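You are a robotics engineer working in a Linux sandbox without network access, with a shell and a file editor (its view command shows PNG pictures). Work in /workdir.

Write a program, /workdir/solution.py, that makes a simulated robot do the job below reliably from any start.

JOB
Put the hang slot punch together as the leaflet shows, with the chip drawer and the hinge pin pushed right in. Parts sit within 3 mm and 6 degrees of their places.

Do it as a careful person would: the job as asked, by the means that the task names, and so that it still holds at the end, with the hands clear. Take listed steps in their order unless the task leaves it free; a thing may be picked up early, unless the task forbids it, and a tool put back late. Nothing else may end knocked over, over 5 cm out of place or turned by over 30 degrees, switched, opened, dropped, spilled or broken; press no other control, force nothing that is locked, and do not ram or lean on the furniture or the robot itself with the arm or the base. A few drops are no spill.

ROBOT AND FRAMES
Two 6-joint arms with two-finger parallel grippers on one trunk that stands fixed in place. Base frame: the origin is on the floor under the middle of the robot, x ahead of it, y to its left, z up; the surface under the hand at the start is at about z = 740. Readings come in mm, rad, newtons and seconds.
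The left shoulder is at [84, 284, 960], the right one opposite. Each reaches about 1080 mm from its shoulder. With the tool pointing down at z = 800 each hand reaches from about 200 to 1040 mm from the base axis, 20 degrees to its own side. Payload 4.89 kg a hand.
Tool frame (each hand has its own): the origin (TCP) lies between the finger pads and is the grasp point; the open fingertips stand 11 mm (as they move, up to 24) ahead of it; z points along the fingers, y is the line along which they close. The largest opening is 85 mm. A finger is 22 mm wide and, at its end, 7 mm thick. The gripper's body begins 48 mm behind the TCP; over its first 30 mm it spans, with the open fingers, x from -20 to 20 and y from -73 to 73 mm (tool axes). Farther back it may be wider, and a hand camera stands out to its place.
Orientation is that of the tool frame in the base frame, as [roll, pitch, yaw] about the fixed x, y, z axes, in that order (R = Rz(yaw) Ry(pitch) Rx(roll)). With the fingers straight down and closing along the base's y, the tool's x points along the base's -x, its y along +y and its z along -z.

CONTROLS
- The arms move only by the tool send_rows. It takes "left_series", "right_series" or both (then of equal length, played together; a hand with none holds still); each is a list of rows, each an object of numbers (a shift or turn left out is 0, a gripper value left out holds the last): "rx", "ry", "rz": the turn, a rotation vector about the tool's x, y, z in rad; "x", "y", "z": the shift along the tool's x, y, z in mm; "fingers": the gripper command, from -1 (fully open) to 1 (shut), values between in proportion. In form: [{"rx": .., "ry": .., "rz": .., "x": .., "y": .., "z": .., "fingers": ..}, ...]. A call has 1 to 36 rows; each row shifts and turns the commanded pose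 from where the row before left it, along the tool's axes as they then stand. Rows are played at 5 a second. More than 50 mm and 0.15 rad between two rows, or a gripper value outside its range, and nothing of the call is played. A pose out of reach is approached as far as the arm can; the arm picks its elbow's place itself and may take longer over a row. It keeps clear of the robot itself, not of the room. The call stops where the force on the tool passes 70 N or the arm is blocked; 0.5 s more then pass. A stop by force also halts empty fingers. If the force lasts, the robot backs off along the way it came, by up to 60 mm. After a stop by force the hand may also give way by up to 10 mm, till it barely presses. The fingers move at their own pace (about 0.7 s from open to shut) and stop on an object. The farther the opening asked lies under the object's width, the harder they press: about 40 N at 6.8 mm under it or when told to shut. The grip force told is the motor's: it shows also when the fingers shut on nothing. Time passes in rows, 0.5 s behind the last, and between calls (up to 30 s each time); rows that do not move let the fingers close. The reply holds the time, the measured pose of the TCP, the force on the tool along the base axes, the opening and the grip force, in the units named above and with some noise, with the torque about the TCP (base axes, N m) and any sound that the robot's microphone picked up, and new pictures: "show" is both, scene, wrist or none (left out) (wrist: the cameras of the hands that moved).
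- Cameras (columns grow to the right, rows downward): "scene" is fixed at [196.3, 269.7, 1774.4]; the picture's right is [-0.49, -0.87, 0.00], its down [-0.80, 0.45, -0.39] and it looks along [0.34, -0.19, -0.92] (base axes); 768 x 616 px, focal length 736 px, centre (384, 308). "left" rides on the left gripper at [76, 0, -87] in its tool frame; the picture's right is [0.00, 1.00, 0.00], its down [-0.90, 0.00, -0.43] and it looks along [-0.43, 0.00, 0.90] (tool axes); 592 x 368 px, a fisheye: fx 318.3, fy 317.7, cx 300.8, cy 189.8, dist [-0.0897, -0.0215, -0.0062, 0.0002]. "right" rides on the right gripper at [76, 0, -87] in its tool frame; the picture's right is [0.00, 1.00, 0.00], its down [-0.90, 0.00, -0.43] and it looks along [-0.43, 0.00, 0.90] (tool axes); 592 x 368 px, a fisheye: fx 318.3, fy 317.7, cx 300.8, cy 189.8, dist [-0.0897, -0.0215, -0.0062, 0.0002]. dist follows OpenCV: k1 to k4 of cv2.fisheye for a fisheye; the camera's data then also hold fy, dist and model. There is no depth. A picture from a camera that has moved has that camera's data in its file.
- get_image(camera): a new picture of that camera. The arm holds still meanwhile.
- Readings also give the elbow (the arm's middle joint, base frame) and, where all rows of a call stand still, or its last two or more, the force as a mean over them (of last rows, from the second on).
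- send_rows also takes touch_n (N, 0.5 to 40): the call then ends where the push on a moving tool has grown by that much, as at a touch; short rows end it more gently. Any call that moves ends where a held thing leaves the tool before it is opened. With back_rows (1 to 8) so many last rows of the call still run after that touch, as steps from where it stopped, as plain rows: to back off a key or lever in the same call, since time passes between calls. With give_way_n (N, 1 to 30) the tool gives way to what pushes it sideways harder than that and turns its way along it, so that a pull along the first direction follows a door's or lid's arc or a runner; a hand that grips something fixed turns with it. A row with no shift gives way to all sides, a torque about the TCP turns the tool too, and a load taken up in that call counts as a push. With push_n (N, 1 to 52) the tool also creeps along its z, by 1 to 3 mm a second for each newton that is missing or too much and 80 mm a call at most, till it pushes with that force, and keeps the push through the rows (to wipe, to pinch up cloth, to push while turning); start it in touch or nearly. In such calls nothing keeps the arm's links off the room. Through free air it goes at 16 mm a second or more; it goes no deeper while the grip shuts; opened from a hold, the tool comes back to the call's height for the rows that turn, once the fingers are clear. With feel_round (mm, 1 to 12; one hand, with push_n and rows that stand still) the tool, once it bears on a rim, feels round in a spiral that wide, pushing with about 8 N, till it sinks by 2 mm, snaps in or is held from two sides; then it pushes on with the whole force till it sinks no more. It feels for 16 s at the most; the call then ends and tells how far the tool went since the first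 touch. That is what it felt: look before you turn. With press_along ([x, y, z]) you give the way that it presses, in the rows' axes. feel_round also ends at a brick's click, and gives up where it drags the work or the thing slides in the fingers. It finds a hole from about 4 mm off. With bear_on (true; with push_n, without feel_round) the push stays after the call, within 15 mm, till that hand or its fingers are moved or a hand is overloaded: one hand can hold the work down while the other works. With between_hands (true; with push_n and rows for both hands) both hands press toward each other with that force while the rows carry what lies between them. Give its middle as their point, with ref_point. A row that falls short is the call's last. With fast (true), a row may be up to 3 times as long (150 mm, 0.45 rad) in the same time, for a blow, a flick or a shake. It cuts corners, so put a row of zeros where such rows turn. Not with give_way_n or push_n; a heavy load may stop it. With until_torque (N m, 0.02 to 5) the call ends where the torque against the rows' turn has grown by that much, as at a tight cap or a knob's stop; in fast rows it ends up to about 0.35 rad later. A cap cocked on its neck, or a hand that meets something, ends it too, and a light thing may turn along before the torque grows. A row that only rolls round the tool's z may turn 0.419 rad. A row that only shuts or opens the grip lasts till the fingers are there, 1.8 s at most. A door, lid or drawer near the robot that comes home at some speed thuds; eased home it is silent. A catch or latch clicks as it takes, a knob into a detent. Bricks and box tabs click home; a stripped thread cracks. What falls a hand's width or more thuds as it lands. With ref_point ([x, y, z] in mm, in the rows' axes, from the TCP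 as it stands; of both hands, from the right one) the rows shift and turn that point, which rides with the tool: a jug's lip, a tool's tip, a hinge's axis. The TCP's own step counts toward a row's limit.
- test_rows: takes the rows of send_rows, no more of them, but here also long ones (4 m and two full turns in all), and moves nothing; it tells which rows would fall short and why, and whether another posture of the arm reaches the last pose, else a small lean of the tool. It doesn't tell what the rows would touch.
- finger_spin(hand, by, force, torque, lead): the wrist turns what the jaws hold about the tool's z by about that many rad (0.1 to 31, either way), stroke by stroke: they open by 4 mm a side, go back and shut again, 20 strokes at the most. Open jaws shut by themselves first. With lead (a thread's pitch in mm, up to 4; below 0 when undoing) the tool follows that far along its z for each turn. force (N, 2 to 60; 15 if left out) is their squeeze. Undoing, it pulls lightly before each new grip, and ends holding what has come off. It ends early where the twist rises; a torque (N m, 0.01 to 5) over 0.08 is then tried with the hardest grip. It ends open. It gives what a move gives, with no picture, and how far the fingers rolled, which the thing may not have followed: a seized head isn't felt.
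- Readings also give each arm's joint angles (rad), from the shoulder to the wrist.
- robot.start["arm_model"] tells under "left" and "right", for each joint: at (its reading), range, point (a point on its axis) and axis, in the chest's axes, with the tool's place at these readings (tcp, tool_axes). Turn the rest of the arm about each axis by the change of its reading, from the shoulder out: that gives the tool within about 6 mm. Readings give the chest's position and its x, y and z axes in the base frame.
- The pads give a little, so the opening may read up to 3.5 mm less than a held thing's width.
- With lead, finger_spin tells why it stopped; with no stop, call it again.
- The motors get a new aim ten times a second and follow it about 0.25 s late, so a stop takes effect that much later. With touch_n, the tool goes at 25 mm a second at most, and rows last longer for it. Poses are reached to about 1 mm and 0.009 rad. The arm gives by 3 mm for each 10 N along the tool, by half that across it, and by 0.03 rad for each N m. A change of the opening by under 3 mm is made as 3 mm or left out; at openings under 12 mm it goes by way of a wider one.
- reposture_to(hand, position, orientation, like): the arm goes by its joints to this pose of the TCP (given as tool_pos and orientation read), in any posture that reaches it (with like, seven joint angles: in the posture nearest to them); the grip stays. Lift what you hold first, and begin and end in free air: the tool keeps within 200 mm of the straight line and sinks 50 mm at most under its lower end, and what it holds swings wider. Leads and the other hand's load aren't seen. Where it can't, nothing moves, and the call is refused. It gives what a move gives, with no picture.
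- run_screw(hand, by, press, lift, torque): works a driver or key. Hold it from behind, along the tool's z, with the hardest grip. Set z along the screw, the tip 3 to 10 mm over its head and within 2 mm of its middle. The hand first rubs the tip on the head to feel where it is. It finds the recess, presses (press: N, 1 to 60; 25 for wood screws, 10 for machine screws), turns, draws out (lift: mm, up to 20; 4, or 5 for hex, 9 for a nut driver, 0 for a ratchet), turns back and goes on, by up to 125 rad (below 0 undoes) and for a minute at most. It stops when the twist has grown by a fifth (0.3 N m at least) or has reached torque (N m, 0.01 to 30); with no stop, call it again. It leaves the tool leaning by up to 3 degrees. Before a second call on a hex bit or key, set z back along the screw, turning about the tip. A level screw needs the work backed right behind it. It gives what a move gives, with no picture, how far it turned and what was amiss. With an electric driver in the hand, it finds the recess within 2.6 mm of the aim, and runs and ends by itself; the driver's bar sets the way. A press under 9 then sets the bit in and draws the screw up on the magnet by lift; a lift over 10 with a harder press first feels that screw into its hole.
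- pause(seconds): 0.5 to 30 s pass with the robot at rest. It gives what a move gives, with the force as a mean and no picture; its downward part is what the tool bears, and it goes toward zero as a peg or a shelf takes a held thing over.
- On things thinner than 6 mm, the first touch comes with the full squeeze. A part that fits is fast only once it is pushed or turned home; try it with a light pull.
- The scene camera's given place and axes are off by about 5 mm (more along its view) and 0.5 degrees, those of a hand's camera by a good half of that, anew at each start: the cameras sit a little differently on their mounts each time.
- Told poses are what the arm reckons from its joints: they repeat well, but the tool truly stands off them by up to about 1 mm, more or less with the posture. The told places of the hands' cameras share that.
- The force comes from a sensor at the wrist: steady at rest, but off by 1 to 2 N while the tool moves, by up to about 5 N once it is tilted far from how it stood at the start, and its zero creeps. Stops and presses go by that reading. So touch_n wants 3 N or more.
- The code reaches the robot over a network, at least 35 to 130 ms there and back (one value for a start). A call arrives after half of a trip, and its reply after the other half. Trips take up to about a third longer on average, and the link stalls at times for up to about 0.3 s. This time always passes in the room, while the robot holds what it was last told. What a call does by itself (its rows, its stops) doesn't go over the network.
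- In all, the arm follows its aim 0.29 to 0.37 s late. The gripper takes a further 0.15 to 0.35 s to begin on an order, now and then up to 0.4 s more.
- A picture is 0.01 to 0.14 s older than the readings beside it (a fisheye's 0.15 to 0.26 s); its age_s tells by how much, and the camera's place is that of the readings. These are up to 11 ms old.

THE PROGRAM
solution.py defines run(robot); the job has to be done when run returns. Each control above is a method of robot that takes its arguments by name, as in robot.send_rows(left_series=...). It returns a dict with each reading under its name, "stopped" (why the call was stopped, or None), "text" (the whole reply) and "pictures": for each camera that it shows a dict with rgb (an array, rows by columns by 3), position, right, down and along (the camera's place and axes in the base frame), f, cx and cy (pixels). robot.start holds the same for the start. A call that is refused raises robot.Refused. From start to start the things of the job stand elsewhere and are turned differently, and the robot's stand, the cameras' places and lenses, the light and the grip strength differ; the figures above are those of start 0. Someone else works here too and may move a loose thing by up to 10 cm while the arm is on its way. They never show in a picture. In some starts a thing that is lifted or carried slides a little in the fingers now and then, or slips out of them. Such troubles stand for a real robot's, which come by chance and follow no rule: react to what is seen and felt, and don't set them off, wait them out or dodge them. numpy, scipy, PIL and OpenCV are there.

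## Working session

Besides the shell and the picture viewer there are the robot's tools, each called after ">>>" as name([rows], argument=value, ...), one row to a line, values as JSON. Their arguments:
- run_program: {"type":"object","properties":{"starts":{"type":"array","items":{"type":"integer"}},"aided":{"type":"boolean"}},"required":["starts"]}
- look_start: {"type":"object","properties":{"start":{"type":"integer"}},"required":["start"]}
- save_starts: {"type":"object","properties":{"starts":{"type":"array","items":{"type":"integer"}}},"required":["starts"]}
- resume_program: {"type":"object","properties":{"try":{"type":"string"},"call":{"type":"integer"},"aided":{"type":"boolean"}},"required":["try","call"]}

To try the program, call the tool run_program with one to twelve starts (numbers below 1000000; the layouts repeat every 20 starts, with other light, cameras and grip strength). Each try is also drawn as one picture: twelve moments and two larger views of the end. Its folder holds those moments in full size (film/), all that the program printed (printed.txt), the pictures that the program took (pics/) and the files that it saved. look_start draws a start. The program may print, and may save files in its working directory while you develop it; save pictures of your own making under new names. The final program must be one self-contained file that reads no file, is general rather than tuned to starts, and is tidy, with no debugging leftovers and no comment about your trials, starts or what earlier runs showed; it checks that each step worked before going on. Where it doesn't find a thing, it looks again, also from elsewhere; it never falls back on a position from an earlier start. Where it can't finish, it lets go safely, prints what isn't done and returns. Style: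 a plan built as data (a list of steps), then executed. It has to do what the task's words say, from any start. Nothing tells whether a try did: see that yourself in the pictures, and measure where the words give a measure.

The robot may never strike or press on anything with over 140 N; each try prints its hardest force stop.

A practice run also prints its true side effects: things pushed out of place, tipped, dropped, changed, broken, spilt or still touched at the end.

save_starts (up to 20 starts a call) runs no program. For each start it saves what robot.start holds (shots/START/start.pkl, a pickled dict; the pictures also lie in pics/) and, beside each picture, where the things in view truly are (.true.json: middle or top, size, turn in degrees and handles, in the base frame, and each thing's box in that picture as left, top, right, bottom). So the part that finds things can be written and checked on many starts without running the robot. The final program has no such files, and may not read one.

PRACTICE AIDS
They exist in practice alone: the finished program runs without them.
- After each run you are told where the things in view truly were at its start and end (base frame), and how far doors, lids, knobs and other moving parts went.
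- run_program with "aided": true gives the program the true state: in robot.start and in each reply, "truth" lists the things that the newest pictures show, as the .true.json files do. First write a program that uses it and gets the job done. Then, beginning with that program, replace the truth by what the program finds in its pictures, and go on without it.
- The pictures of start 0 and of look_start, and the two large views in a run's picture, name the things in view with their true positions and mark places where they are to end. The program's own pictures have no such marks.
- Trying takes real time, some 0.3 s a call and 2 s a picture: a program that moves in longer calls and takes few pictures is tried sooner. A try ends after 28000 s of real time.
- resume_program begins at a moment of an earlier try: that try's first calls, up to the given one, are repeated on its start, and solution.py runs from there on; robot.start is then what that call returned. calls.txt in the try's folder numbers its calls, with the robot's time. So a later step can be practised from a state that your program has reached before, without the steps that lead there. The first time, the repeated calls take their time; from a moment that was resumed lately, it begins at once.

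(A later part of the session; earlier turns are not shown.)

```bash
cd /workdir && cat src/p1_geometry.py src/p2_shapes.py
```

```text
"""Assembles the hang slot punch in the leaflet's order.

Every part has an edge model. Colour says roughly where a part lies, and fitting its edges in the
hand cameras' pictures says exactly where. A held part is measured against the body just before it
goes in, goes in under a force guard, and is looked at again once the fingers have let go.
Lengths are in mm, angles in degrees unless a name says otherwise, poses are 4x4 matrices.
"""
import itertools
import math
from contextlib import suppress
from dataclasses import dataclass, replace
from functools import cached_property, lru_cache

import cv2
import numpy as np
from scipy.spatial import ConvexHull
from scipy.spatial.transform import Rotation

# ---------------------------------------------------------------------------------- geometry

X, Y, Z = np.eye(3)
norm = np.linalg.norm


def cross(a, b):
    return a[..., (1, 2, 0)] * b[..., (2, 0, 1)] - a[..., (2, 0, 1)] * b[..., (1, 2, 0)]


def pose(R=None, p=(0, 0, 0)):
    T = np.eye(4)
    if R is not None:
        T[:3, :3] = R
    T[:3, 3] = p
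    return T


def shift(p):
    return pose(None, p)


def turn(axis, degrees):
    return pose(cv2.Rodrigues(np.asarray(axis, float) * math.radians(degrees))[0])


def inv(T):
    return pose(T[:3, :3].T, -T[:3, :3].T @ T[:3, 3])


def apply(T, points):
    return np.asarray(points, float) @ T[:3, :3].T + T[:3, 3]


def from_twist(v):
    return pose(cv2.Rodrigues(np.array(v[3:], float))[0], v[:3])


def to_twist(T):
    return np.r_[T[:3, 3], Rotation.from_matrix(T[:3, :3]).as_rotvec()]


def apart(A, B, arm):
    """How far two poses are apart, a turn counting as the way it moves a point at `arm`."""
    return norm(to_twist(inv(A) @ B) * (1, 1, 1, arm, arm, arm))


def angle(a, b):
    return math.degrees(math.atan2(norm(cross(a, b)), np.dot(a, b)))


def swing(a, b):
    """The least turn that takes direction a to direction b."""
    axis = cross(a, b)
    if norm(axis) < 1e-9:
        axis = cross(a, np.array([0.36, 0.48, 0.8]))
    return turn(axis / norm(axis), angle(a, b))


def heading(T):
    return math.degrees(math.atan2(T[1, 0], T[0, 0]))


def placed(R, point, at):
    """The pose with the turn of R that brings its own `point` to `at`."""
    return pose(R[:3, :3], np.asarray(at, float) - R[:3, :3] @ np.asarray(point, float))


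class Trouble(Exception):
    """A step did not work out; it may be tried again."""


# ------------------------------------------------------------------------------------ shapes

class Shape:
    """Sample points on a thing's edges, and the convex solids that it is made of."""

    def __init__(self, gap=2.0):
        self.gap, self.samples, self.solids = gap, [], []

    def line(self, a, b, r0=0.0, r1=None):
        """A straight edge; with radii, the two outlines of a round rod along it."""
        a, b = np.array(a, float), np.array(b, float)
        n = max(1, round(norm(b - a) / self.gap))
        for s in (np.arange(n) + 0.5) / n:
            r = r0 if r1 is None else r0 + s * (r1 - r0)
            self.samples += [np.r_[a + s * (b - a), (b - a) / norm(b - a), k] for k in {r, -r}]

    def path(self, points, closed=True):
        for a, b in zip(points, list(points[1:]) + ([points[0]] if closed else [])):
            self.line(a, b)

    def arc(self, centre, u, v, r, start=0, end=360, n=14):
        for a in np.radians(start + (end - start) * (np.arange(n) + 0.5) / n):
            c, s = math.cos(a), math.sin(a)
            self.samples.append(np.r_[centre + r * (c * u + s * v), c * v - s * u, 0])

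    def solid(self, points):
        self.solids.append(np.array(points, float))

    def block(self, xs, ys, zs):
        self.solid(list(itertools.product(xs, ys, zs)))

    def drum(self, a, b, u, v, r):
        self.solid([c + r * (math.cos(t) * u + math.sin(t) * v) for c in (a, b) for t in np.arange(10) * math.pi / 5])

    def prism(self, outline, ys):
        """The edges of an (x, z) outline drawn out along y."""
        for y in ys:
            self.path([(x, y, z) for x, z in outline])
        for x, z in outline:
            self.line((x, ys[0], z), (x, ys[1], z))

    def box(self, xs, ys, zs):
        self.prism([(xs[0], zs[0]), (xs[1], zs[0]), (xs[1], zs[1]), (xs[0], zs[1])], ys)
        self.block(xs, ys, zs)

    def done(self):
        samples = np.array(self.samples).reshape(-1, 7)
        self.points, self.tangents, self.radii = samples[:, :3], samples[:, 3:6], samples[:, 6]
        planes = [np.unique(np.round(ConvexHull(s).equations, 4), axis=0) for s in self.solids]
        self.planes = np.float32([np.resize(p, (max(map(len, planes)), 4)) for p in planes])
        self.corners = np.vstack(self.solids)
        self.centre = (self.corners.min(0) + self.corners.max(0)) / 2
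        self.radius = norm(self.corners - self.centre, axis=1).max()
        return self

    def outline(self, T, eye):
        """The edge samples that face the eye when the shape is at pose T: points and tangents in the world."""
        eye = apply(inv(T), eye)
        side = cross(self.tangents, self.points - eye)
        across = norm(side, axis=1) + 1e-9
        points = self.points + side * (self.radii / across)[:, None]
        keep = ~self.hides(points, eye) & (across > 0.24 * norm(self.points - eye, axis=1))
        return apply(T, points[keep]), self.tangents[keep] @ T[:3, :3].T

    def heights(self, points):
        """For each solid, each of its faces and each point: how far the point is outside the face."""
        return self.planes @ np.vstack([np.transpose(points), np.ones(len(points))], dtype=np.float32)

    def hides(self, points, eye, shrink=0.25):
        """Which points have a solid between them and the eye."""
        start, end = self.heights(points) + shrink, self.heights([eye]) + shrink
        drop = start - end
        crossing = start / np.where(drop == 0, 1e-9, drop)
        enter, leave = np.where(drop >= 0, crossing, 0).max(1), np.where(drop < 0, crossing, 1).min(1)
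        return ((np.maximum(enter, 0) < np.minimum(leave, 1)) & (end.max(1) > 0)).any(0)

    def distances(self, points):
        """At least how far each point is from the solids; below 0 inside."""
        return self.heights(points).max(1).min(0)


POST_X, POST_Y, POST_TOP = 3.0, 17.0, 57.0
BODY_SIDE = 38.0


def body_shape():
    """Origin under the middle of the base; the tower is at +x, the drawer's tunnel at -y."""
    s, top, side = Shape(), 19.6, BODY_SIDE
    s.line((-59, -28.7, top), (-59, 28.7, top))
    s.line((33.2, -side, top), (33.2, side, top))
    s.path([(-26, -15.7, top), (-9.1, -15.7, top), (-9.1, 15.7, top), (-26, 15.7, top)])
    s.path([(-39.3, -side, 15.4), (-0.9, -side, 15.4), (-0.9, -side, 1.5)], closed=False)
    s.line((-39.3, -side, 1.5), (-39.3, -side, 15.4))
    s.solid([(x, k * y, z) for x, y in ((-59, 28.7), (-56.3, 35.3), (-49.7, side), (59, side))
             for k in (-1, 1) for z in (0, top)])
    for x, z in ((33.2, 52.5), (36.3, 52.5), (53.6, 52.5), (59, 52.5)):
        s.line((x, -28.8, z), (x, 28.8, z))
    for xs, z in (((33.2, 59), 50), ((33.2, 36.3), 52.5), ((53.6, 59), 52.5)):
        s.block(xs, (-28.8, 28.8), (top, z))
    cheek = [(33.2, top), (33.2, 64.6), (34.7, 68.2), (38.3, 69.7), (53.9, 69.7), (57.5, 68.2), (59, 64.6), (59, top)]
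    for k in (-1, 1):
        s.line((-49.7, k * side, top), (33.2, k * side, top))
        s.arc((-49.7, k * 28.7, top), -X, k * Y, 9.3, 0, 90, 6)
        for y, foot in ((k * 28.8, 52.5), (k * side, top)):
            s.path([(x, y, max(z, foot)) for x, z in cheek], closed=False)
            s.arc((45, y, 60), X, Z, 3.35)
        s.solid([(x, k * y, z) for x, z in cheek for y in (28.8, side)])
        foot = np.array([POST_X, k * POST_Y, 0])
        s.line(foot + top * Z, foot + 50 * Z, 2.5)
        s.drum(foot + top * Z, foot + POST_TOP * Z, X, Y, 2.4)
    return s.done()


def plate_shape(front, height, step=None):
    """Die plate or guide block. Origin on the underside between the two post holes."""
    s, ys = Shape(), (-28.55, 28.55)
    if step:
        s.prism([(front, step), (-14, step), (-14, 0), (14, 0), (14, height), (front, height)], ys)
        s.block((front, 14), ys, (step, height))
        s.block((-14, 14), ys, (0, height))
    else:
        s.box((front, 14), ys, (0, height))
    for z, out in ((height, 0.02), (step or 0, -0.02)):
        s.line((-26, -10.8, z + out), (-26, 10.8, z + out))
        s.arc((-20.3, 0, z + out), X, Y, 5.2, -70, 70, 6)
        for k in (-1, 1):
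            s.arc((-23, k * 10.8, z + out), X, k * Y, 3.0, 0, 180, 6)
            s.line((-20, k * 6, z + out), (-20, k * 10.8, z + out))
            s.arc((0, k * POST_Y, height if out > 0 else 0), X, Y, 2.55)
    return s.done()


def head_shape():
    """Origin on the plate's underside between the two post holes; the punch hangs at -x."""
    s, top, tip = Shape(), 7.8, -23.4
    s.box((-28.2, 20.3), (-28.6, 28.6), (0, top))
    for z in (top, top + 3.5):
        s.arc((-0.8, 0, z), X, Y, 6.8, n=20)
    s.drum((-0.8, 0, top), (-0.8, 0, top + 3.5), X, Y, 6.8)
    for k in (-1, 1):
        for z in (0, top):
            s.arc((0, k * POST_Y, z), X, Y, 2.7)
        s.line((-22.9, k * 10.9, 0), (-22.9, k * 10.9, tip), 2.85)
        s.arc((-22.9, k * 10.9, tip), X, k * Y, 2.85, 0, 180, 6)
    s.line((-25.7, -10.9, tip), (-25.7, 10.9, tip))
    s.solid([(-22.9 + 2.85 * math.cos(a), k * (10.9 + 2.85 * math.sin(a)), z)
             for a in np.arange(5) * math.pi / 4 for k in (-1, 1) for z in (0, tip)])
    return s.done()


def drawer_shape():
    """Origin under the middle of the nose; the handle is at -y."""
    s, rim = Shape(), 11.8
    s.box((-18.5, 18.5), (-67.8, 0), (0.6, rim))
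    s.path([(-15.6, -64.9, rim), (15.6, -64.9, rim), (15.6, -2.9, rim), (-15.6, -2.9, rim)])
    s.gap = 1.0
    s.box((-10.9, 10.9), (-83.2, -68.1), (1.0, 16.4))
    return s.done()


def spring_shape():
    """Origin under the middle; the axis is z."""
    s = Shape(gap=1.0)
    s.line(0.8 * Z, 14.8 * Z, 5.8)
    for z in (0.3, 15.3):
        s.arc(z * Z, X, Y, 5.8, n=28)
        s.arc(z * Z, X, Y, 4.0, n=20)
    s.drum(0.2 * Z, 15.4 * Z, X, Y, 5.8)
    return s.done()


def lever_shape():
    """Origin in the middle of the bore; the lever reaches out to -x."""
    s, ys = Shape(), (-27.7, 27.7)
    back = [(7.6, 8.8), (6.3, 11.8), (3.3, 13.1), (-46.7, 14.8), (-99.1, 11.5), (-99.1, 3)]
    for y in ys:
        s.path([(x, y, z) for x, z in back + [(-7.8, 3), (-7.8, -9.6), (7.6, -9.6)]])
        s.arc((0, y, 0), X, Z, 3.25)
    for x, z in ((-99.1, 11.5), (-99.1, 3), (-7.8, -9.6), (7.6, -9.6)):
        s.line((x, ys[0], z), (x, ys[1], z))
    s.line((3.3, ys[0], 8.8), (3.3, ys[1], 8.8), 4.3)
    s.solid([(x, y, z) for x, z in back + [(7.6, 3)] for y in ys])
    s.block((-7.8, 7.6), ys, (-9.6, 4))
    return s.done()


def pin_shape():
    """Origin in the knob's inner face; the tip is at +y."""
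    s = Shape(gap=1.5)
    s.line(0 * Y, 68 * Y, 2.3)
    s.line(68 * Y, 76 * Y, 2.3, 1.6)
    s.arc(76 * Y, X, Z, 1.6, n=8)
    s.line(-14 * Y, 0 * Y, 6.65)
    for y in (-14, 0):
        s.arc(y * Y, X, Z, 6.65, n=24)
    s.drum(-14 * Y, 0 * Y, X, Z, 6.65)
    s.drum(0 * Y, 68 * Y, X, Z, 2.3)
    s.drum(0 * Y, 76 * Y, X, Z, 1.6)
    return s.done()


MAT_HALF, MAT_THICKNESS = np.array([170.0, 400.0]), 6.0


def mat_shape():
    """The mat with its wooden rests. Origin in the middle of its top."""
    s = Shape(gap=3.0)
    for xs, ys, top in (((-2.3, 60), (-199.5, -159.5), 14.7), ((-71, -45), (263, 307), 24.7),
                        ((-109, -65), (150, 190), 7.7), ((7, 45), (150, 190), 5.8)):
        for x in xs:
            s.box((x - 3, x + 3), ys, (0, top))
    for y in (-274, -318.7):
        s.box((-89, -71), (y - 4, y + 4), (0, 12))
    s.gap = 8.0
    s.path([(*(MAT_HALF * k), 0) for k in ((1, 1), (1, -1), (-1, -1), (-1, 1))])
    return s.done()


def room_shape():
    """Keep-out zones in the mat's frame: mat, table, the wall on the left, and the leaflet behind the mat."""
    s = Shape()
    s.block((-MAT_HALF[0], MAT_HALF[0]), (-MAT_HALF[1], MAT_HALF[1]), (-20, 0))
    s.block((-400, 600), (-900, 900), (-200, -MAT_THICKNESS))
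    s.block((-900, 900), (612, 900), (-200, 1500))
    s.solid([(x, y, z) for x, z in ((190, -6), (275, 270), (500, 270), (500, -6)) for y in (-330, 330)])
    return s.done()


CAMERA_IN_TOOL = pose(np.array([[0, 1, 0], [-0.9023, 0, -0.4311], [-0.4311, 0, 0.9023]]).T, (76, 0, -87))
FINGER_HALF_WIDTH = 11.0
FINGER_PROFILE = ((0, 7.0, 11), (18, 8.5, 11), (36, 15, 11), (46, 24, 14), (60, 31, 20))


def fingertip(opening):
    """How far the fingertips stand ahead of the TCP."""
    return math.sqrt(57.2 ** 2 - (opening / 2 - 5.5) ** 2) - 33.0


@lru_cache(None)
def gripper_shape(opening):
    """Fingers, body, camera and wrist in the tool frame; `skin` holds points on their surface."""
    s, tip, skin = Shape(), fingertip(opening), []
    ups, thicks, halves = zip(*FINGER_PROFILE)
    for k in (-1, 1):
        for pair in zip(FINGER_PROFILE, FINGER_PROFILE[1:]):
            s.solid([(x, k * (opening / 2 + y), tip - up) for up, thick, half in pair
                     for x in (-half, half) for y in (0, thick)])
        for up in (0, 4, 8, 13, 18, 24, 30, 36, 46, 60):
            thick, half = np.interp(up, ups, thicks), np.interp(up, ups, halves)
            skin += [(x, k * (opening / 2 + y), tip - up) for x in np.linspace(-half, half, 6)
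                     for y in (0, thick / 2, thick)]
    span = 45 + opening / 3
    for xs, ys, zs in (((-20, 20), (-span, span), (-78, -48)), ((-38, 38), (-42, 42), (-150, -78)),
                       ((62, 104), (-22, 22), (-118, -76)), ((-58, 58), (-58, 58), (-290, -150))):
        s.block(xs, ys, zs)
        skin += itertools.product(*(np.linspace(*ends, 4) for ends in (xs, ys, zs)))
    s.skin = np.array(skin)
    return s.done()
```

```bash
cd /workdir && cat src/p3_vision.py
```

```text
# ------------------------------------------------------------------------------------ vision

class Frame:
    """A pose under an optional parent. A fit may adjust it within `slack` (3 mm, 3 rad values)."""

    def __init__(self, T, slack=None, parent=None, shape=None):
        self.T, self.prior, self.slack, self.parent, self.shape = T, T, slack, parent, shape

    @property
    def world(self):
        return self.parent.world @ self.T if self.parent else self.T

    @property
    def centre(self):
        return apply(self.world, self.shape.centre)

    def chain(self):
        return [self] + (self.parent.chain() if self.parent else [])

    def distances(self, points):
        return self.shape.distances(apply(inv(self.world), points))


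ARM_SLACK = (0.5, 0.5, 0.5, 0.0015, 0.0015, 0.0015)


class View:
    """One picture with its camera. `mount` corrects the told camera pose, `shake` the arm's."""

    def __init__(self, picture, mount, grippers=()):
        axes = np.array([picture['right'], picture['down'], picture['along']], float).T
        self.told = pose(Rotation.from_matrix(axes).as_matrix(), picture['position'])
        self.mount, self.shake, self.grippers = mount, Frame(np.eye(4), ARM_SLACK), list(grippers)
        self.focal = np.array([picture['f'], picture.get('fy', picture['f'])])
        self.middle, self.bend = np.array([picture['cx'], picture['cy']]), picture.get('dist')
        self.rgb = np.ascontiguousarray(picture['rgb'], np.uint8)
        self.size = np.array(self.rgb.shape[1::-1])
        self.soft = blur(np.sqrt(self.rgb.astype(np.float32) * 255), 0.6)
        centre = self.soft[60:-60, 120:-120]
        self.grain = max(1.2, float(np.median(norm(centre[:, 2:] - centre[:, :-2], axis=2))) / 2)

    @property
    def world(self):
        return self.told @ self.mount.T @ self.shake.T

    def project(self, points):
        back = inv(self.world)
        x, y, z = np.tensordot(back[:3, :3], points, (1, -1)) + back[:3, 3].reshape((3,) + (1,) * (np.ndim(points) - 1))
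        if self.bend is None:
            scale = 1 / np.maximum(z, 1e-3)
        else:
            r = np.sqrt(x * x + y * y) + 1e-9
            theta = np.minimum(np.arctan2(r, z), 1.3)
            (k1, k2, k3, k4), t = self.bend, theta * theta
            scale = theta / r * (1 + t * (k1 + t * (k2 + t * (k3 + t * k4))))
        return np.stack([x * scale * self.focal[0] + self.middle[0], y * scale * self.focal[1] + self.middle[1]], -1)

    def inside(self, pixels, field=0.9):
        u, v = pixels[..., 0], pixels[..., 1]
        ok = (u > 4) & (v > 4) & (u < self.size[0] - 5) & (v < self.size[1] - 5)
        return ok & ((u - self.middle[0]) ** 2 + (v - self.middle[1]) ** 2 < (field * self.focal[0]) ** 2)

    def sample(self, image, pixels):
        pixels = pixels.astype(np.float32)
        return cv2.remap(image, pixels[..., 0], pixels[..., 1], cv2.INTER_CUBIC, borderMode=cv2.BORDER_REPLICATE)

    @cached_property
    def field(self):
        return edge_field(self.soft, self.grain)

    def match(self, points, ahead):
        """How well the picture's edges run from each point toward the point just ahead of it."""
        pixels = self.project(points)
        dx, dy = np.moveaxis(self.project(ahead) - pixels, -1, 0)
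        cos, sin = np.moveaxis(self.sample(self.field, pixels), -1, 0)
        return self.inside(pixels) * (cos * (dy * dy - dx * dx) - 2 * sin * dx * dy) / (dx * dx + dy * dy + 1e-12)

    def visible(self, shape, T, blockers=()):
        """The edge samples of a shape at pose T that this camera sees: points and tangents in the world."""
        eye = self.world[:3, 3]
        points, tangents = shape.outline(T, eye)
        rays, keep = (points - eye) / norm(points - eye, axis=1)[:, None], self.inside(self.project(points))
        for other in blockers:
            back = inv(other.world)
            if norm(cross(other.centre - eye, rays), axis=1).min(initial=np.inf) < other.shape.radius:
                keep[keep] = ~other.shape.hides(apply(back, points[keep]), apply(back, eye),
                                                -1.0 if other in self.grippers else 0.25)
        return points[keep], tangents[keep]

    def silhouette(self, things):
        mask, eye = np.zeros(self.rgb.shape[:2], np.uint8), self.world
        for corners in (apply(thing.world, solid) for thing in things for solid in thing.shape.solids):
            if (apply(inv(eye), corners)[:, 2] > 20).all():
                cv2.fillConvexPoly(mask, cv2.convexHull(np.int32(np.round(self.project(corners)))), 1)
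        return mask

    def covered(self, things=()):
        """A mask of the pixels that show the grippers or these things."""
        return cv2.dilate(self.silhouette([*things, *self.grippers]), np.ones((5, 5), np.uint8))

    @cached_property
    def detail(self):
        grey = np.log(self.soft + 8).mean(2)
        return abs(blur(grey, 0.7) - blur(grey, 3))

    def glitter(self, thing):
        """How much fine contrast there is where the thing should be; plain ground and shadows have little."""
        return cv2.mean(self.detail, cv2.erode(self.silhouette([thing]), np.ones((2, 2), np.uint8)))[0]

    def shows(self, point):
        pixel = self.project(point)
        return self.inside(pixel) and not self.covered()[int(pixel[1]), int(pixel[0])]

    def novelty(self, things):
        """For each pixel, how much an edge there counts: not at all on the grippers, little on these things' edges."""
        weights = np.ones(self.rgb.shape[:2], np.float32)
        for thing in things:
            points, tangents = self.visible(thing.shape, thing.world, [t for t in things if t is not thing])
            ends = np.stack([points + k * thing.shape.gap * tangents for k in (-0.6, 0.6)], 1)
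            cv2.polylines(weights, np.int32(np.round(self.project(ends))), False, 0.35, 4)
        return weights * (1 - self.covered())

    def edges(self, points, tangents, reach):
        """Looks across each sample for an edge: its normal, distance (px) and weight."""
        pixels = self.project(points)
        along = self.project(points + 0.1 * tangents) - pixels
        along /= norm(along, axis=1)[:, None]
        normals = along[:, ::-1] * (-1, 1)
        steps = np.arange(-reach - 1.5, reach + 1.6, 0.5)
        across = pixels[:, None] + steps[:, None] * normals[:, None]
        profile = sum(self.sample(self.soft, across + k * along[:, None]) for k in (-1, 0, 1)) / 3
        slope, steps = norm(profile[:, 4:] - profile[:, :-4], axis=2) / 2, steps[3:-3]
        before, here, after = slope[:, :-2], slope[:, 1:-1], slope[:, 2:]
        peak = (here >= before) & (here > after) & (here > 1.5 * self.grain)
        best = np.arange(len(points)), (peak * np.sqrt(here) * np.exp(-1.4 * (steps / reach) ** 2)).argmax(1)
        a, b, c = before[best], here[best], after[best]
        offset = steps[best[1]] + 0.25 * (a - c) / np.minimum(a - 2 * b + c, -1e-6)
        return normals, offset * peak[best], np.minimum(b / (4 * self.grain + 4), 1) * peak[best]


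ROUGH, FINE = (9, 7, 5, 4, 3, 2, 2), (4, 3, 2, 2)     # how far (px) each round of a fit looks for an edge
FEWEST = 25                                             # edge samples; seeing fewer counts against a fit


def free_frames(things, views):
    frames = [f for t in things for f in t.chain()] + [f for v in views for f in (v.mount, v.shake)]
    return [f for f in dict.fromkeys(frames) if f.slack is not None]


def fit(things, views, reaches=ROUGH, blockers=()):
    """Adjusts every frame with slack till the things' edges lie on the pictures' edges.

    Leaves in each thing's `score` the share of its visible edges that were found in place,
    and in `scores` that share view by view."""
    free = {f: 6 * i for i, f in enumerate(free_frames(things, views))}
    firmness = np.concatenate([np.array(f.slack, float) ** -2 for f in free])
    for reach in reaches:
        H = np.diag(firmness)
        pull = -firmness * np.concatenate([to_twist(inv(f.prior) @ f.T) for f in free])
        for thing in things:
            found, seen = np.zeros((2, len(views)))
            for k, view in enumerate(views):
                others = [t for t in dict.fromkeys((*things, *blockers, *view.grippers)) if t is not thing]
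                points, tangents = view.visible(thing.shape, thing.world, others)
                if not len(points):
                    continue
                normals, offsets, weights = view.edges(points, tangents, reach)
                found[k], seen[k] = weights @ np.exp(-offsets ** 2), len(points)
                pixels = view.project(points + 0.01 * np.array([0 * X, X, Y, Z])[:, None])
                gain = ((pixels[1:] - pixels[0]) * normals).sum(2).T / 0.01
                links = [(f, f.world, 1) for f in thing.chain()]
                links += [(view.mount, view.told @ view.mount.T, -1), (view.shake, view.world, -1)]
                J = np.zeros((len(points), len(pull)))
                for frame, T, sign in links:
                    if frame in free:
                        g = sign * gain @ T[:3, :3]
                        J[:, free[frame]:free[frame] + 6] = np.c_[g, cross(apply(inv(T), points), g)]
                weights = weights / (1 + (offsets / max(0.6, reach / 3)) ** 2) ** 2
                H += J.T @ (J * weights[:, None])
                pull += J.T @ (weights * offsets)
            thing.score, thing.scores = found.sum() / max(seen.sum(), FEWEST), found / np.maximum(seen, FEWEST)
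        step = np.linalg.solve(H, pull)
        for frame, i in free.items():
            frame.T = frame.T @ from_twist(step[i:i + 6])
    return things[0].score


def best_fit(thing, frame, starts, views, reaches, blockers=()):
    """Fits the thing from several start poses of `frame`, and keeps the best."""
    frames, results = free_frames([thing], views), []
    fresh = [f.T for f in frames]
    for start in starts:
        for f, T in zip(frames, fresh):
            f.T = T
        frame.T = frame.prior = start
        results.append((fit([thing], views, reaches, blockers), thing.scores, start, [f.T for f in frames]))
    thing.score, thing.scores, frame.prior, poses = max(results, key=lambda r: r[0])
    for f, T in zip(frames, poses):
        f.T = T
    return thing.score


def refit(thing, frame, spans, views, blockers=(), keep=3):
    """Fits a thing that may have moved: first searches `frame` over `spans` (3 mm, 3 rad values) for good starts."""
    frame.T = frame.prior
    before, spans, random = frame.world, np.array(spans, float), np.random.default_rng(0)
    samples = []
    for view in views:
        others = [b for b in (*blockers, *view.grippers) if b is not thing]
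        points, tangents = view.visible(thing.shape, thing.world, others)
        if len(points):
            every = 1 + len(points) // 110
            samples.append((view, [apply(inv(before), p[::every]) for p in (points, points + 0.1 * tangents)]))
    twists = random.uniform(-1, 1, (1200, 6)) * spans
    for jitter in (0.2, 0.1, 0.05, 0):
        turns, total = Rotation.from_rotvec(twists[:, 3:]).as_matrix().transpose(0, 2, 1), np.zeros(len(twists))
        for view, pair in samples:
            total += view.match(*(apply(before, p @ turns + twists[:, None, :3]) for p in pair)).sum(1)
        elite = twists[np.argsort(-total)[:50]]
        twists = np.repeat(elite, 10, 0) + random.normal(0, jitter, (500, 6)) * spans
    starts, lever = [np.zeros(6)], np.r_[1, 1, 1, [thing.shape.radius] * 3]
    for twist in elite:
        if len(starts) <= keep and all(norm((twist - other) * lever) > 2.5 for other in starts):
            starts.append(twist)
    return best_fit(thing, frame, [frame.prior @ from_twist(twist) for twist in starts], views, (5,) + FINE, blockers)


def lattice(centre, half, cell):
    """A level grid of points round `centre`; rows run along y, columns along x."""
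    xs, ys = (np.arange(-int(h / cell), int(h / cell) + 1) * cell for h in half)
    return centre + np.stack([*np.meshgrid(xs, ys), np.zeros((len(ys), len(xs)))], -1)


def edge_field(image, grain):
    """An image's edges, as the cosine and sine of twice the direction across them."""
    image = cv2.medianBlur(image, 3)
    gx, gy = (cv2.Sobel(image, cv2.CV_32F, *d) / 8 for d in ((1, 0), (0, 1)))
    field = np.stack([(gx * gx - gy * gy).sum(2), 2 * (gx * gy).sum(2)], -1)
    field /= ((gx * gx + gy * gy).sum(2) + (3 * grain + 2) ** 2)[..., None]
    return blur(field, 1.5)


@dataclass(eq=False)
class Guess:
    score: float
    T: np.ndarray
    unusual: bool = False


def propose(shape, stances, views, novelties, spot, spread):
    """Poses within `spread` of a spot on the ground, each with how well its outline matches the views."""
    cell = float(np.clip(shape.radius / 28, 0.7, 2.0))
    n, centre, windows, guesses = int(spread / cell), spot + 12 * Z, [], []
    grid = lattice(centre, [1.3 * shape.radius + spread + 12] * 2, cell)
    for view, novelty in zip(views, novelties):
        pixels = view.project(grid)
        field = edge_field(view.sample(view.soft, pixels), view.grain)
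        field *= (view.inside(pixels) * view.sample(novelty, pixels))[..., None]
        windows.append(np.lib.stride_tricks.sliding_window_view(field, (2 * n + 1,) * 2, (0, 1)))
    for stance in stances:
        for yaw in stance.yaws:
            T = placed(turn(Z, yaw) @ stance.pose, shape.centre, centre)
            T[2, 3] += spot[2] - apply(T, shape.corners)[:, 2].min()
            total, count = 0, 0
            for view, window in zip(views, windows):
                eye = view.world[:3, 3]
                points, tangents = shape.outline(T, eye)
                a, b = ((eye + (p - eye) * ((centre[2] - eye[2]) / (p[:, 2:] - eye[2])))[::2, :2]
                        for p in (points, points + tangents))
                twice = 2 * np.arctan2(*(b - a).T[::-1])
                i, j = np.clip(np.round((a - grid[0, 0, :2]) / cell).astype(int) - n, 0, len(window) - 1).T
                total = total - np.tensordot(np.c_[np.cos(twice), np.sin(twice)].astype(np.float32), window[j, i], 2)
                count += len(a)
            j, i = np.unravel_index(total.argmax(), total.shape)
            guesses.append(Guess(total.max() / count, shift(((i - n) * cell, (j - n) * cell, 0)) @ T, stance.unusual))
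    return guesses


def best_guesses(guesses, keep):
    """The best guesses that differ clearly from one another."""
    best = []
    for guess in sorted(guesses, key=lambda g: -g.score):
        if len(best) < keep and all(apart(other.T, guess.T, 30) > 13 for other in best):
            best.append(guess)
    return best


def blur(image, sigma):
    return cv2.GaussianBlur(image, (0, 0), sigma)


class Chart:
    """One view laid out on a grid over the table. For each point: whether it is `seen`, how `odd` it is against
    the even colour of its zone, how `busy` it is, and its `tint` (red and blue over green) against the first zone."""

    def __init__(self, view, grid, zones, things):
        pixels = view.project(grid)
        self.seen = view.inside(pixels, 0.8) & (view.sample(view.covered(things), pixels) == 0)
        self.seen &= (self.seen & zones[0]).sum() > 200
        sharp = np.log(view.sample(view.soft, pixels).clip(0) + 8)
        image, rest, grounds = cv2.medianBlur(sharp, 3), np.zeros_like(sharp), []
        for zone in (self.seen & zone for zone in zones):
            if zone.sum() > 200:
                grounds.append(np.median(image[zone], 0))
                shade, even = image - grounds[-1], 0
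                for sigma, tolerance in ((25, 0.34), (12, 0.17), (8, 0.1)):
                    plain = (zone & (norm(shade - even, axis=2) < tolerance)).astype(np.float32)
                    even = blur(shade * plain[..., None], sigma) / (blur(plain, sigma)[..., None] + 1e-3)
                rest[zone] = (shade - even)[zone]
        grey, image = rest.mean(2), image - (grounds[0] if grounds else 0)
        self.odd = np.clip(np.hypot(grey / 0.08, norm(rest - grey[..., None], axis=2) / 0.035) - 0.6, 0, 1)
        self.busy = np.clip(blur((sharp - blur(sharp, 1.2)).mean(2) ** 2, 1.2) ** 0.5 / 0.04 - 0.5, 0, 1)
        self.tint = image[..., ::2] - image[..., 1:2]


def blobness(image, sigma):
    """How much each place is a round blob of about this size, rather than a strip or an edge."""
    xx, yy, xy = (cv2.Sobel(blur(image, sigma), cv2.CV_32F, *d) / 4 for d in ((2, 0), (0, 2), (1, 1)))
    return -sigma ** 2 * ((xx + yy) / 2 + np.hypot((xx - yy) / 2, xy))


def peaks(image, count, least, spacing):
    """The rows and columns of an image's highest places, at least `spacing` apart."""
    image, found = image.astype(np.float32), []
    while len(found) < count and image.max() > least:
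        found.append(np.unravel_index(image.argmax(), image.shape))
        cv2.circle(image, (int(found[-1][1]), int(found[-1][0])), round(spacing), -1e9, -1)
    return found
```

```bash
cd /workdir && cat src/p4_arm.py src/p5_parts.py src/p6_bench.py
```

```text
# -------------------------------------------------------------------------------------- arms

DOWN = pose(np.diag([-1.0, 1.0, -1.0]))
WIDEST = 85.0
LINK_RADII = (85, 85, 75, 62)       # round the elbow and the three wrist joints


def lean_and_yaw(T):
    """Splits a tool pose into its lean from straight down (a rotation vector) and its yaw."""
    lean = swing(-Z, T[:3, 2])
    return to_twist(lean)[3:], heading(inv(lean) @ T @ DOWN)


def glide(A, B, pace, extra_yaw=0):
    """Evenly spaced tool poses from A (left out) to B."""
    (lean_a, yaw_a), (lean_b, yaw_b) = lean_and_yaw(A), lean_and_yaw(B)
    yaw = (yaw_b - yaw_a + 180) % 360 - 180 + extra_yaw
    n = max(1, math.ceil(max(norm(B[:3, 3] - A[:3, 3]) / pace,
                             (math.radians(abs(yaw)) + norm(lean_b - lean_a)) / 0.13)))
    return [from_twist(np.r_[A[:3, 3] + s * (B[:3, 3] - A[:3, 3]), lean_a + s * (lean_b - lean_a)])
            @ turn(Z, yaw_a + s * yaw) @ DOWN for s in np.arange(1, n + 1) / n]


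class Arm:
    """One arm with its gripper and camera, driven by absolute tool poses."""

    def __init__(self, robot, readings, name):
        self.robot, self.readings, self.name = robot, readings, name
        self.side = 1 if name == 'left' else -1
        model = robot.start['arm_model'][name]
        chest = pose(np.array(readings['chest axes']).T, readings['chest position'])
        self.moving = [i for i, (low, high) in enumerate(model['range']) if high > low]
        self.zero, self.limits = np.array(model['at'])[self.moving], np.array(model['range'])[self.moving]
        self.pivots = apply(chest, model['point'])[self.moving]
        self.axes = np.array(model['axis'])[self.moving] @ chest[:3, :3].T
        self.home = self.aim = self.tool
        self.hand, self.mount = Frame(self.tool), Frame(np.eye(4))

    @property
    def tool(self):
        R = Rotation.from_euler('xyz', self.readings[self.name + '_orientation']).as_matrix()
        return pose(R, self.readings[self.name + '_tool_pos'])

    @property
    def opening(self):
        return self.readings[self.name + '_grip_width']

    @property
    def force(self):
        return np.array(self.readings[self.name + '_wrist_force'])

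    @property
    def gripper(self):
        return Frame(self.tool, shape=gripper_shape(round(self.opening)))

    def chain(self, joints):
        """The joints' pivots and axes, and the tool's pose, at these joint angles."""
        M, pivots, axes = np.eye(4), [], []
        for pivot, axis, q in zip(self.pivots, self.axes, joints - self.zero):
            pivots.append(apply(M, pivot))
            axes.append(M[:3, :3] @ axis)
            M = M @ placed(turn(axis, math.degrees(q)), pivot, pivot)
        return np.array(pivots), np.array(axes), M @ self.home

    def solve(self, T, joints):
        """Joint angles near `joints` that give tool pose T, or None."""
        for _ in range(25):
            pivots, axes, M = self.chain(joints)
            error = np.r_[(T[:3, 3] - M[:3, 3]) / 300, to_twist(T @ inv(M))[3:]]
            if norm(error) < 0.005:
                return joints
            J = np.c_[cross(axes, M[:3, 3] - pivots) / 300, axes].T
            step = J.T @ np.linalg.solve(J @ J.T + 1e-4 * np.eye(6), error)
            joints = joints + step / max(1, abs(step).max() / 0.5)
        return None

    def within(self, joints, margin):
        return joints is not None and bool(
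            ((joints > self.limits[:, 0] + margin) & (joints < self.limits[:, 1] - margin)).all())

    def reaches(self, T, room):
        """Whether the arm gets to T in its usual posture, with play in every joint and its links off the room."""
        joints = self.solve(T, self.zero)
        if joints is None:
            return False
        joints = np.r_[joints[:-1], (joints[-1] + math.pi) % math.tau - math.pi]
        return (self.within(joints, np.array([0.1, 0.1, 0.2, 0.1, 0.1, 0.12])) and abs(math.sin(joints[4])) > 0.3
                and (room.distances(self.chain(joints)[0][2:]) > LINK_RADII).all())

    def route(self, targets, pace):
        """Poses through the targets, each time turning the way that the wrist allows."""
        poses, joints = [self.aim], np.array(self.readings[self.name + '_joint angles'])[self.moving]
        for target in targets:
            for extra_yaw in (0, 360, -360):
                leg, q = glide(poses[-1], target, pace, extra_yaw), joints
                for T in glide(poses[-1], target, 60, extra_yaw):
                    q = self.solve(T, q)
                    if not self.within(q, 0.02):
                        break
                else:
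                    poses, joints = poses + leg, q
                    break
            else:
                raise Trouble(f'the {self.name} arm cannot get there')
        return poses

    def send(self, rows, **options):
        try:
            reply = self.robot.send_rows(**{self.name + '_series': rows}, **options)
        except self.robot.Refused as refusal:
            raise Trouble(f'a move was refused: {refusal}') from None
        self.readings.update(reply)
        self.hand.T = self.tool
        return reply['stopped']

    def move(self, *targets, pace=40.0, opening=None, **options):
        """Moves through the targets. False if a touch or anything else ended it early."""
        poses = self.route(targets, pace)
        poses.append(poses[-1])
        for first in range(0, len(poses) - 1, 36):
            leg = poses[first:first + 37]
            rows = [dict(zip(('x', 'y', 'z', 'rx', 'ry', 'rz'), to_twist(inv(a) @ b).tolist()))
                    for a, b in zip(leg, leg[1:])]
            if opening is not None:
                rows[0]['fingers'] = 1 - 2 * min(opening, WIDEST) / WIDEST
            stopped = self.send(rows, **options)
            if stopped:
                self.aim = self.nearest_on(leg)
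                return False
            self.aim = leg[-1]
        return True

    def nearest_on(self, poses):
        """Where on a path the arm stands, or its own pose if it has left the path."""
        at, best = self.tool[:3, 3], (2.0, self.tool)
        for A, B in zip(poses, poses[1:]):
            step = B[:3, 3] - A[:3, 3]
            s = np.clip((at - A[:3, 3]) @ step / (step @ step + 1e-9), 0, 1)
            T = A @ from_twist(s * to_twist(inv(A) @ B))
            best = min(best, (apart(T, self.tool, 60), T), key=lambda c: c[0])
        return best[1]

    def go(self, *targets, **options):
        """A move through free air, which has to arrive."""
        for _ in range(3):
            if not self.move(*targets, **options):
                raise Trouble(f'the {self.name} arm was stopped: {self.readings["stopped"]}')
            if apart(self.aim, self.tool, 100) < 3:
                return
            self.aim, targets = self.tool, targets[-1:]
        raise Trouble(f'the {self.name} arm falls short')

    def settle(self, target, point, across=np.zeros(3)):
        """Works the joints' play out, so that `point` (tool frame) is true across the given direction."""
        self.go(target)
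        for tolerance in (0.4, 0.6):
            miss = apply(target, point) - apply(self.tool, point)
            miss -= across * (miss @ across)
            if norm(miss) < tolerance:
                break
            self.move(shift(0.8 * miss) @ self.aim)

    def grip(self, opening):
        self.send([dict(fingers=1 - 2 * min(opening, WIDEST) / WIDEST)])


# ------------------------------------------------------------------------------------- parts

LEVEL = np.eye(4)


@dataclass(frozen=True, eq=False)
class Hold:
    """Where the fingers take a part: they close along `across` and reach `depth` past `point`."""
    point: tuple
    across: np.ndarray
    width: float
    depth: float
    cost: float = 0.0


@dataclass(frozen=True, eq=False)
class Stance:
    """A way for a part to lie, and the turns in which to look for it so."""
    pose: np.ndarray
    unusual: bool = False
    yaws: range = range(0, 360, 10)


def usual(*turns):
    return tuple(Stance(turn(axis, degrees)) for axis, degrees in turns)


def tumbled(*turns):
    return tuple(Stance(turn(axis, degrees), True) for axis, degrees in turns)


@dataclass(frozen=True, eq=False)
class Kind:
    name: str
    shape: Shape
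    stances: tuple                  # the ways it may lie, the best one to be picked up from first
    holds: tuple = ()
    tint: tuple = (0, 0)            # red and blue over green, against the mat
    slight: bool = False            # so small or thin that it shows as a glint rather than a patch
    twins: tuple = (LEVEL,)         # moves that bring it onto itself
    slack: tuple = (20, 20, 20, 0.3, 0.3, 0.3)      # how freely a fit may move it where it lies (base axes)
    slip: tuple = (4, 0.7, 4, 0.01, 0.15, 0.01)     # and in the fingers (tool axes); None if they hide it

    @cached_property
    def grips(self):
        """Every hold with every tool pose, in the part's frame, that takes it there."""
        grips = []
        for hold, flip, lean in itertools.product(self.holds, (1, -1), range(0, 360, 6)):
            y, z = flip * hold.across, apply(turn(hold.across, lean) @ swing(Y, hold.across), -Z)
            grips.append((hold, pose(np.transpose([cross(y, z), y, z]), hold.point + z * (hold.depth - fingertip(hold.width)))))
        return grips


BODY = Kind('slot punch body', body_shape(), usual((Y, 0)), slack=(20, 20, 3, 0.01, 0.01, 0.3))
DRAWER = Kind(
    'chip drawer', drawer_shape(), usual((Y, 0)) + tumbled((Y, 180), (Y, 90), (Y, -90), (X, 15), (X, -15)),
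    (Hold((0, -81, 9), X, 21.8, 6.5), Hold((0, -55, 6), X, 37, 3.5, 30), Hold((0, -35, 6), X, 37, 3.5, 45),
     Hold((0, -78, 9), Z, 15.4, 8, 45)), (0.17, 0))
DIE = Kind(
    'die plate', plate_shape(-40, 3.8), usual((Y, 0)) + tumbled((Y, 22), (Y, -22), (X, 22), (X, -22)),
    (Hold((-13, 0, 2), Y, 57, 3.5), Hold((-24, 0, 2), Y, 57, 3.5, 15), Hold((-2, 0, 2), Y, 57, 3.5, 15),
     Hold((-13, 0, 2), X, 54, 3.5, 45)), (0.015, 0))
GUIDE = Kind(
    'guide block', plate_shape(-32.1, 9.9, step=2),
    usual((Y, 0)) + tumbled((Y, 180), (Y, 90), (Y, -90), (X, 90), (X, -90), (Y, 22), (Y, -22), (X, 22), (X, -22)),
    (Hold((-9, 0, 5), Y, 57, 3.5), Hold((-19, 0, 5), Y, 57, 3.5, 15), Hold((1, 0, 5), Y, 57, 3.5, 15),
     Hold((-9, 0, 6), X, 46.1, 3.5, 45)), (0.03, -0.03))
SPRING = Kind(
    'return spring', spring_shape(), (Stance(LEVEL, yaws=range(1)), Stance(turn(Y, 90), yaws=range(0, 180, 15))),
    (Hold((0, 0, 9), Y, 11.6, 4.5),), (0.03, -0.03), True,
    tuple(placed(turn(Z, spin) @ turn(Y, over), 7.8 * Z, 7.8 * Z) for spin in range(0, 360, 15) for over in (0, 180)),
    slack=(20, 20, 0.5, 0.002, 0.002, 0.3), slip=None)
HEAD = Kind(
    'punch head', head_shape(), usual((Y, 33), (Y, 0)) + tumbled((Y, 170), (Y, -84), (X, 65), (X, -65)),
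    (Hold((-7, 0, 4), Y, 57, 6), Hold((-16, 0, 4), Y, 57, 6, 12), Hold((3, 0, 4), Y, 57, 6, 12),
     Hold((-4, 0, 4), X, 48.5, 6, 45)), (0.12, -0.25))
LEVER = Kind(
    'slot punch lever', lever_shape(), usual((Y, -8)) + tumbled((Y, 180), (X, 90), (X, -90), (Y, 14), (Y, -30)),
    (Hold((-40, 0, 8), Y, 56, 6.5), Hold((-28, 0, 8), Y, 56, 6.5, 10), Hold((-55, 0, 8), Y, 56, 6.5, 10),
     Hold((-70, 0, 8), Y, 56, 6.5, 30), Hold((-42, 0, 9), Z, 11.7, 0.5, 45)), (0.07, -0.12))
PIN = Kind(
    'hinge pin', pin_shape(), usual((X, -3)) + tumbled((X, 14), (X, -20)),
    (Hold((0, -10, 0), X, 13.6, 5), Hold((0, -16, 0), X, 13.6, 5, 12), Hold((0, 14, 0), X, 4.8, 3, 45)),
    (0.05, -0.05), True, tuple(turn(Y, spin) for spin in range(0, 360, 8)))

BODY_SLACK = (10, 10, 0.7, 0.003, 0.003, 0.2)


class Part(Frame):
    """A part and what is known of its pose. `track` holds its poses on the way in, in the body's frame."""

    def __init__(self, kind, track=()):
        super().__init__(None, shape=kind.shape)
        self.kind, self.name, self.track = kind, kind.name, track
        self.stances = [stance for stance in kind.stances if not stance.unusual]
        self.last_seen, self.looks, self.fitted = None, 0, False

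    def put(self, T, slack=None, parent=None):
        self.T, self.prior, self.slack, self.parent = T, T, slack, parent

    def lay(self, T, slack=None):
        """Puts it at T in the world, on a frame in its middle that has the base's axes."""
        middle = shift(apply(T, self.shape.centre))
        self.put(inv(middle) @ T, None, Frame(middle, slack))
        self.fitted = False

    def lose(self, near):
        """It may have fallen, so it may lie any way up."""
        self.put(None)
        self.last_seen, self.stances, self.fitted = near, self.kind.stances, False

    def like(self, T):
        """Its pose, or that twin of it which is nearest to T."""
        return min((self.world @ twin for twin in self.kind.twins), key=lambda own: apart(own, T, 30))


@dataclass(frozen=True, eq=False)
class Grasp:
    arm: Arm
    pick: np.ndarray            # the tool's pose in the world
    in_hand: np.ndarray         # the part's pose in the tool frame
    hold: Hold
    opening: float


# --------------------------------------------------------------------------------- the bench

TABLE_HEIGHT = 740.0
TRAVEL_HEIGHT = 84.0    # above the mat: clear of the finished punch
GOOD_FIT = 0.4


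class Bench:
    """The two arms, what is known of the things on the table, and the ways to move and look among them."""

    def __init__(self, robot, parts):
        self.robot, self.readings = robot, dict(robot.start)
        self.left, self.right = self.arms = [Arm(robot, self.readings, name) for name in ('left', 'right')]
        self.body, self.parts = Part(BODY), parts
        self.mat = Frame(None, shape=mat_shape())
        self.room = Frame(np.eye(4), parent=self.mat, shape=room_shape())
        self.floor, self.body_known = TABLE_HEIGHT + MAT_THICKNESS, False

    def known(self, but=None):
        return [t for t in (self.body, self.mat, *self.parts) if t.T is not None and t is not but]

    def loose(self, but=None):
        return [part for part in self.parts if part.T is not None and not part.fitted and part is not but]

    def other(self, arm):
        return self.right if arm is self.left else self.left

    def nearer(self, spot):
        return self.left if spot[1] > self.body.centre[1] else self.right

    def clearance(self, tool, opening, things):
        skin = apply(tool, gripper_shape(round(opening)).skin)
        return min(thing.distances(skin).min() for thing in things)

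    def travel(self, arm, target, load=None, opening=None):
        """Up, across above everything on the mat and away from the leaflet, and down to the target."""
        points = gripper_shape(0 if load is None else round(arm.opening)).skin
        if load is not None:
            points = np.vstack([points, apply(load.parent.T @ load.T, load.shape.corners)])
        hang = max(-(points @ T[2, :3]).min() for T in [arm.aim, *glide(arm.aim, target, 100)])
        height = self.floor + TRAVEL_HEIGHT + hang
        start, end = (shift(max(0, height - T[2, 3]) * Z) @ T for T in (arm.aim, target))
        if start[2, 3] > end[2, 3] + 100:
            end = shift((start[2, 3] - end[2, 3]) * Z) @ end
        via = []
        if angle(start[:3, 0], end[:3, 0]) > 30:
            via = [shift(min(0, self.mat.T[0, 3] + 60 - T[0, 3]) * X) @ T for T in (start, end)]
        if load is None:
            arm.go(start, *via, end, target, pace=45, opening=opening)
        else:
            arm.go(start, *via, end, shift(min(25, end[2, 3] - target[2, 3]) * Z) @ target, pace=28)
            arm.go(target, pace=5, touch_n=10)

    def park(self, arm):
        spot = (430, self.mat.T[1, 3] + arm.side * 350, self.floor + 300)
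        if norm(arm.aim[:3, 3] - spot) > 5:
            self.travel(arm, shift(spot) @ DOWN)

    def free_spot(self, arm, part):
        """The most open place on the arm's end of the mat."""
        spots = lattice(apply(self.mat.T, (0, arm.side * 250, 0)), (100, 80), 10).reshape(-1, 3)
        room = np.min([thing.distances(spots + 3 * Z) for thing in self.known(but=part)], 0)
        return spots[np.minimum(room, (MAT_HALF - abs(apply(inv(self.mat.T), spots)[:, :2])).min(1)).argmax()]

    def picture(self, arm, shake=ARM_SLACK):
        view = View(self.robot.get_image(camera=arm.name)['pictures'][arm.name], arm.mount,
                    [a.gripper for a in self.arms])
        view.shake.slack = shake
        return view

    def face(self, arm, target, yaw, lean=0, distance=200):
        """Points the hand camera at the target, from as near the asked pose as is free."""
        ways = itertools.product((0, 30, 60, 100, 150), (1, 0.6, 0), (0, 20, -20, 45, -45, 90, -90))
        for more, share, veer in sorted(ways, key=lambda w: w[0] + 150 * (1 - w[1]) + 1.5 * abs(w[2])):
            R = turn(Z, yaw + veer) @ DOWN @ turn(Y, lean * share)
            tool = placed(R, apply(CAMERA_IN_TOOL, (distance + more) * Z), target)
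            if (self.clearance(tool, WIDEST, [self.room, self.body]) > 15
                    and self.clearance(tool, WIDEST, [self.other(arm).gripper]) > 35 and arm.reaches(tool, self.room)):
                if apart(tool, arm.aim, 100) > 8:
                    self.travel(arm, tool, opening=WIDEST)
                return
        raise Trouble(f'the {arm.name} camera cannot get a view')

    def look(self, arm, *where):
        self.face(arm, *where)
        return self.picture(arm)

    def level_body(self, T):
        self.body.put(placed(turn(Z, heading(T)), (0, 0, 0), (*T[:2, 3], self.floor)), BODY_SLACK)

    def track_body(self, views):
        """Follows the body, which stands loose, in new views."""
        self.level_body(self.body.T)
        if refit(self.body, self.body, (14, 14, 0, 0, 0, 0.14), views, self.known()) < 0.85 * GOOD_FIT:
            self.level_body(self.body.prior)
            self.body_known = False
            raise Trouble('the body is not where it was')

    def calibrate(self, arm):
        """Finds how the hand camera sits on its mount, from four views of the body."""
        body, views, guess = self.body, [], self.body.T
        for yaw, lean in ((0, 0), (0, 28), (-85 * arm.side, -18), (60 * arm.side, 5)):
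            self.face(arm, apply(guess, body.shape.centre), yaw, lean, 190)
            view = self.picture(arm, shake=None)
            body.put(guess, (10, 10, 10, 0.05, 0.05, 0.2))
            refit(body, body, (12, 12, 6, 0, 0, 0.05), [view], self.known())
            view.shake.T, view.shake.slack = inv(view.world) @ guess @ inv(body.T) @ view.world, ARM_SLACK
            views.append(view)
        arm.mount.slack = (2.5, 2.5, 3.5, 0.005, 0.005, 0.005)
        self.level_body(guess)
        fit([body], views, (3,) + FINE, self.known())
        arm.mount.slack = None
        print('mount', arm.name, to_twist(arm.mount.T).round(4), 'body', to_twist(body.T).round(3), body.scores.round(2))  # debug
        if body.scores.min() < GOOD_FIT:
            arm.mount.T = arm.mount.prior
            raise Trouble(f'the {arm.name} camera does not make out the body')
        self.level_body(body.T)
```

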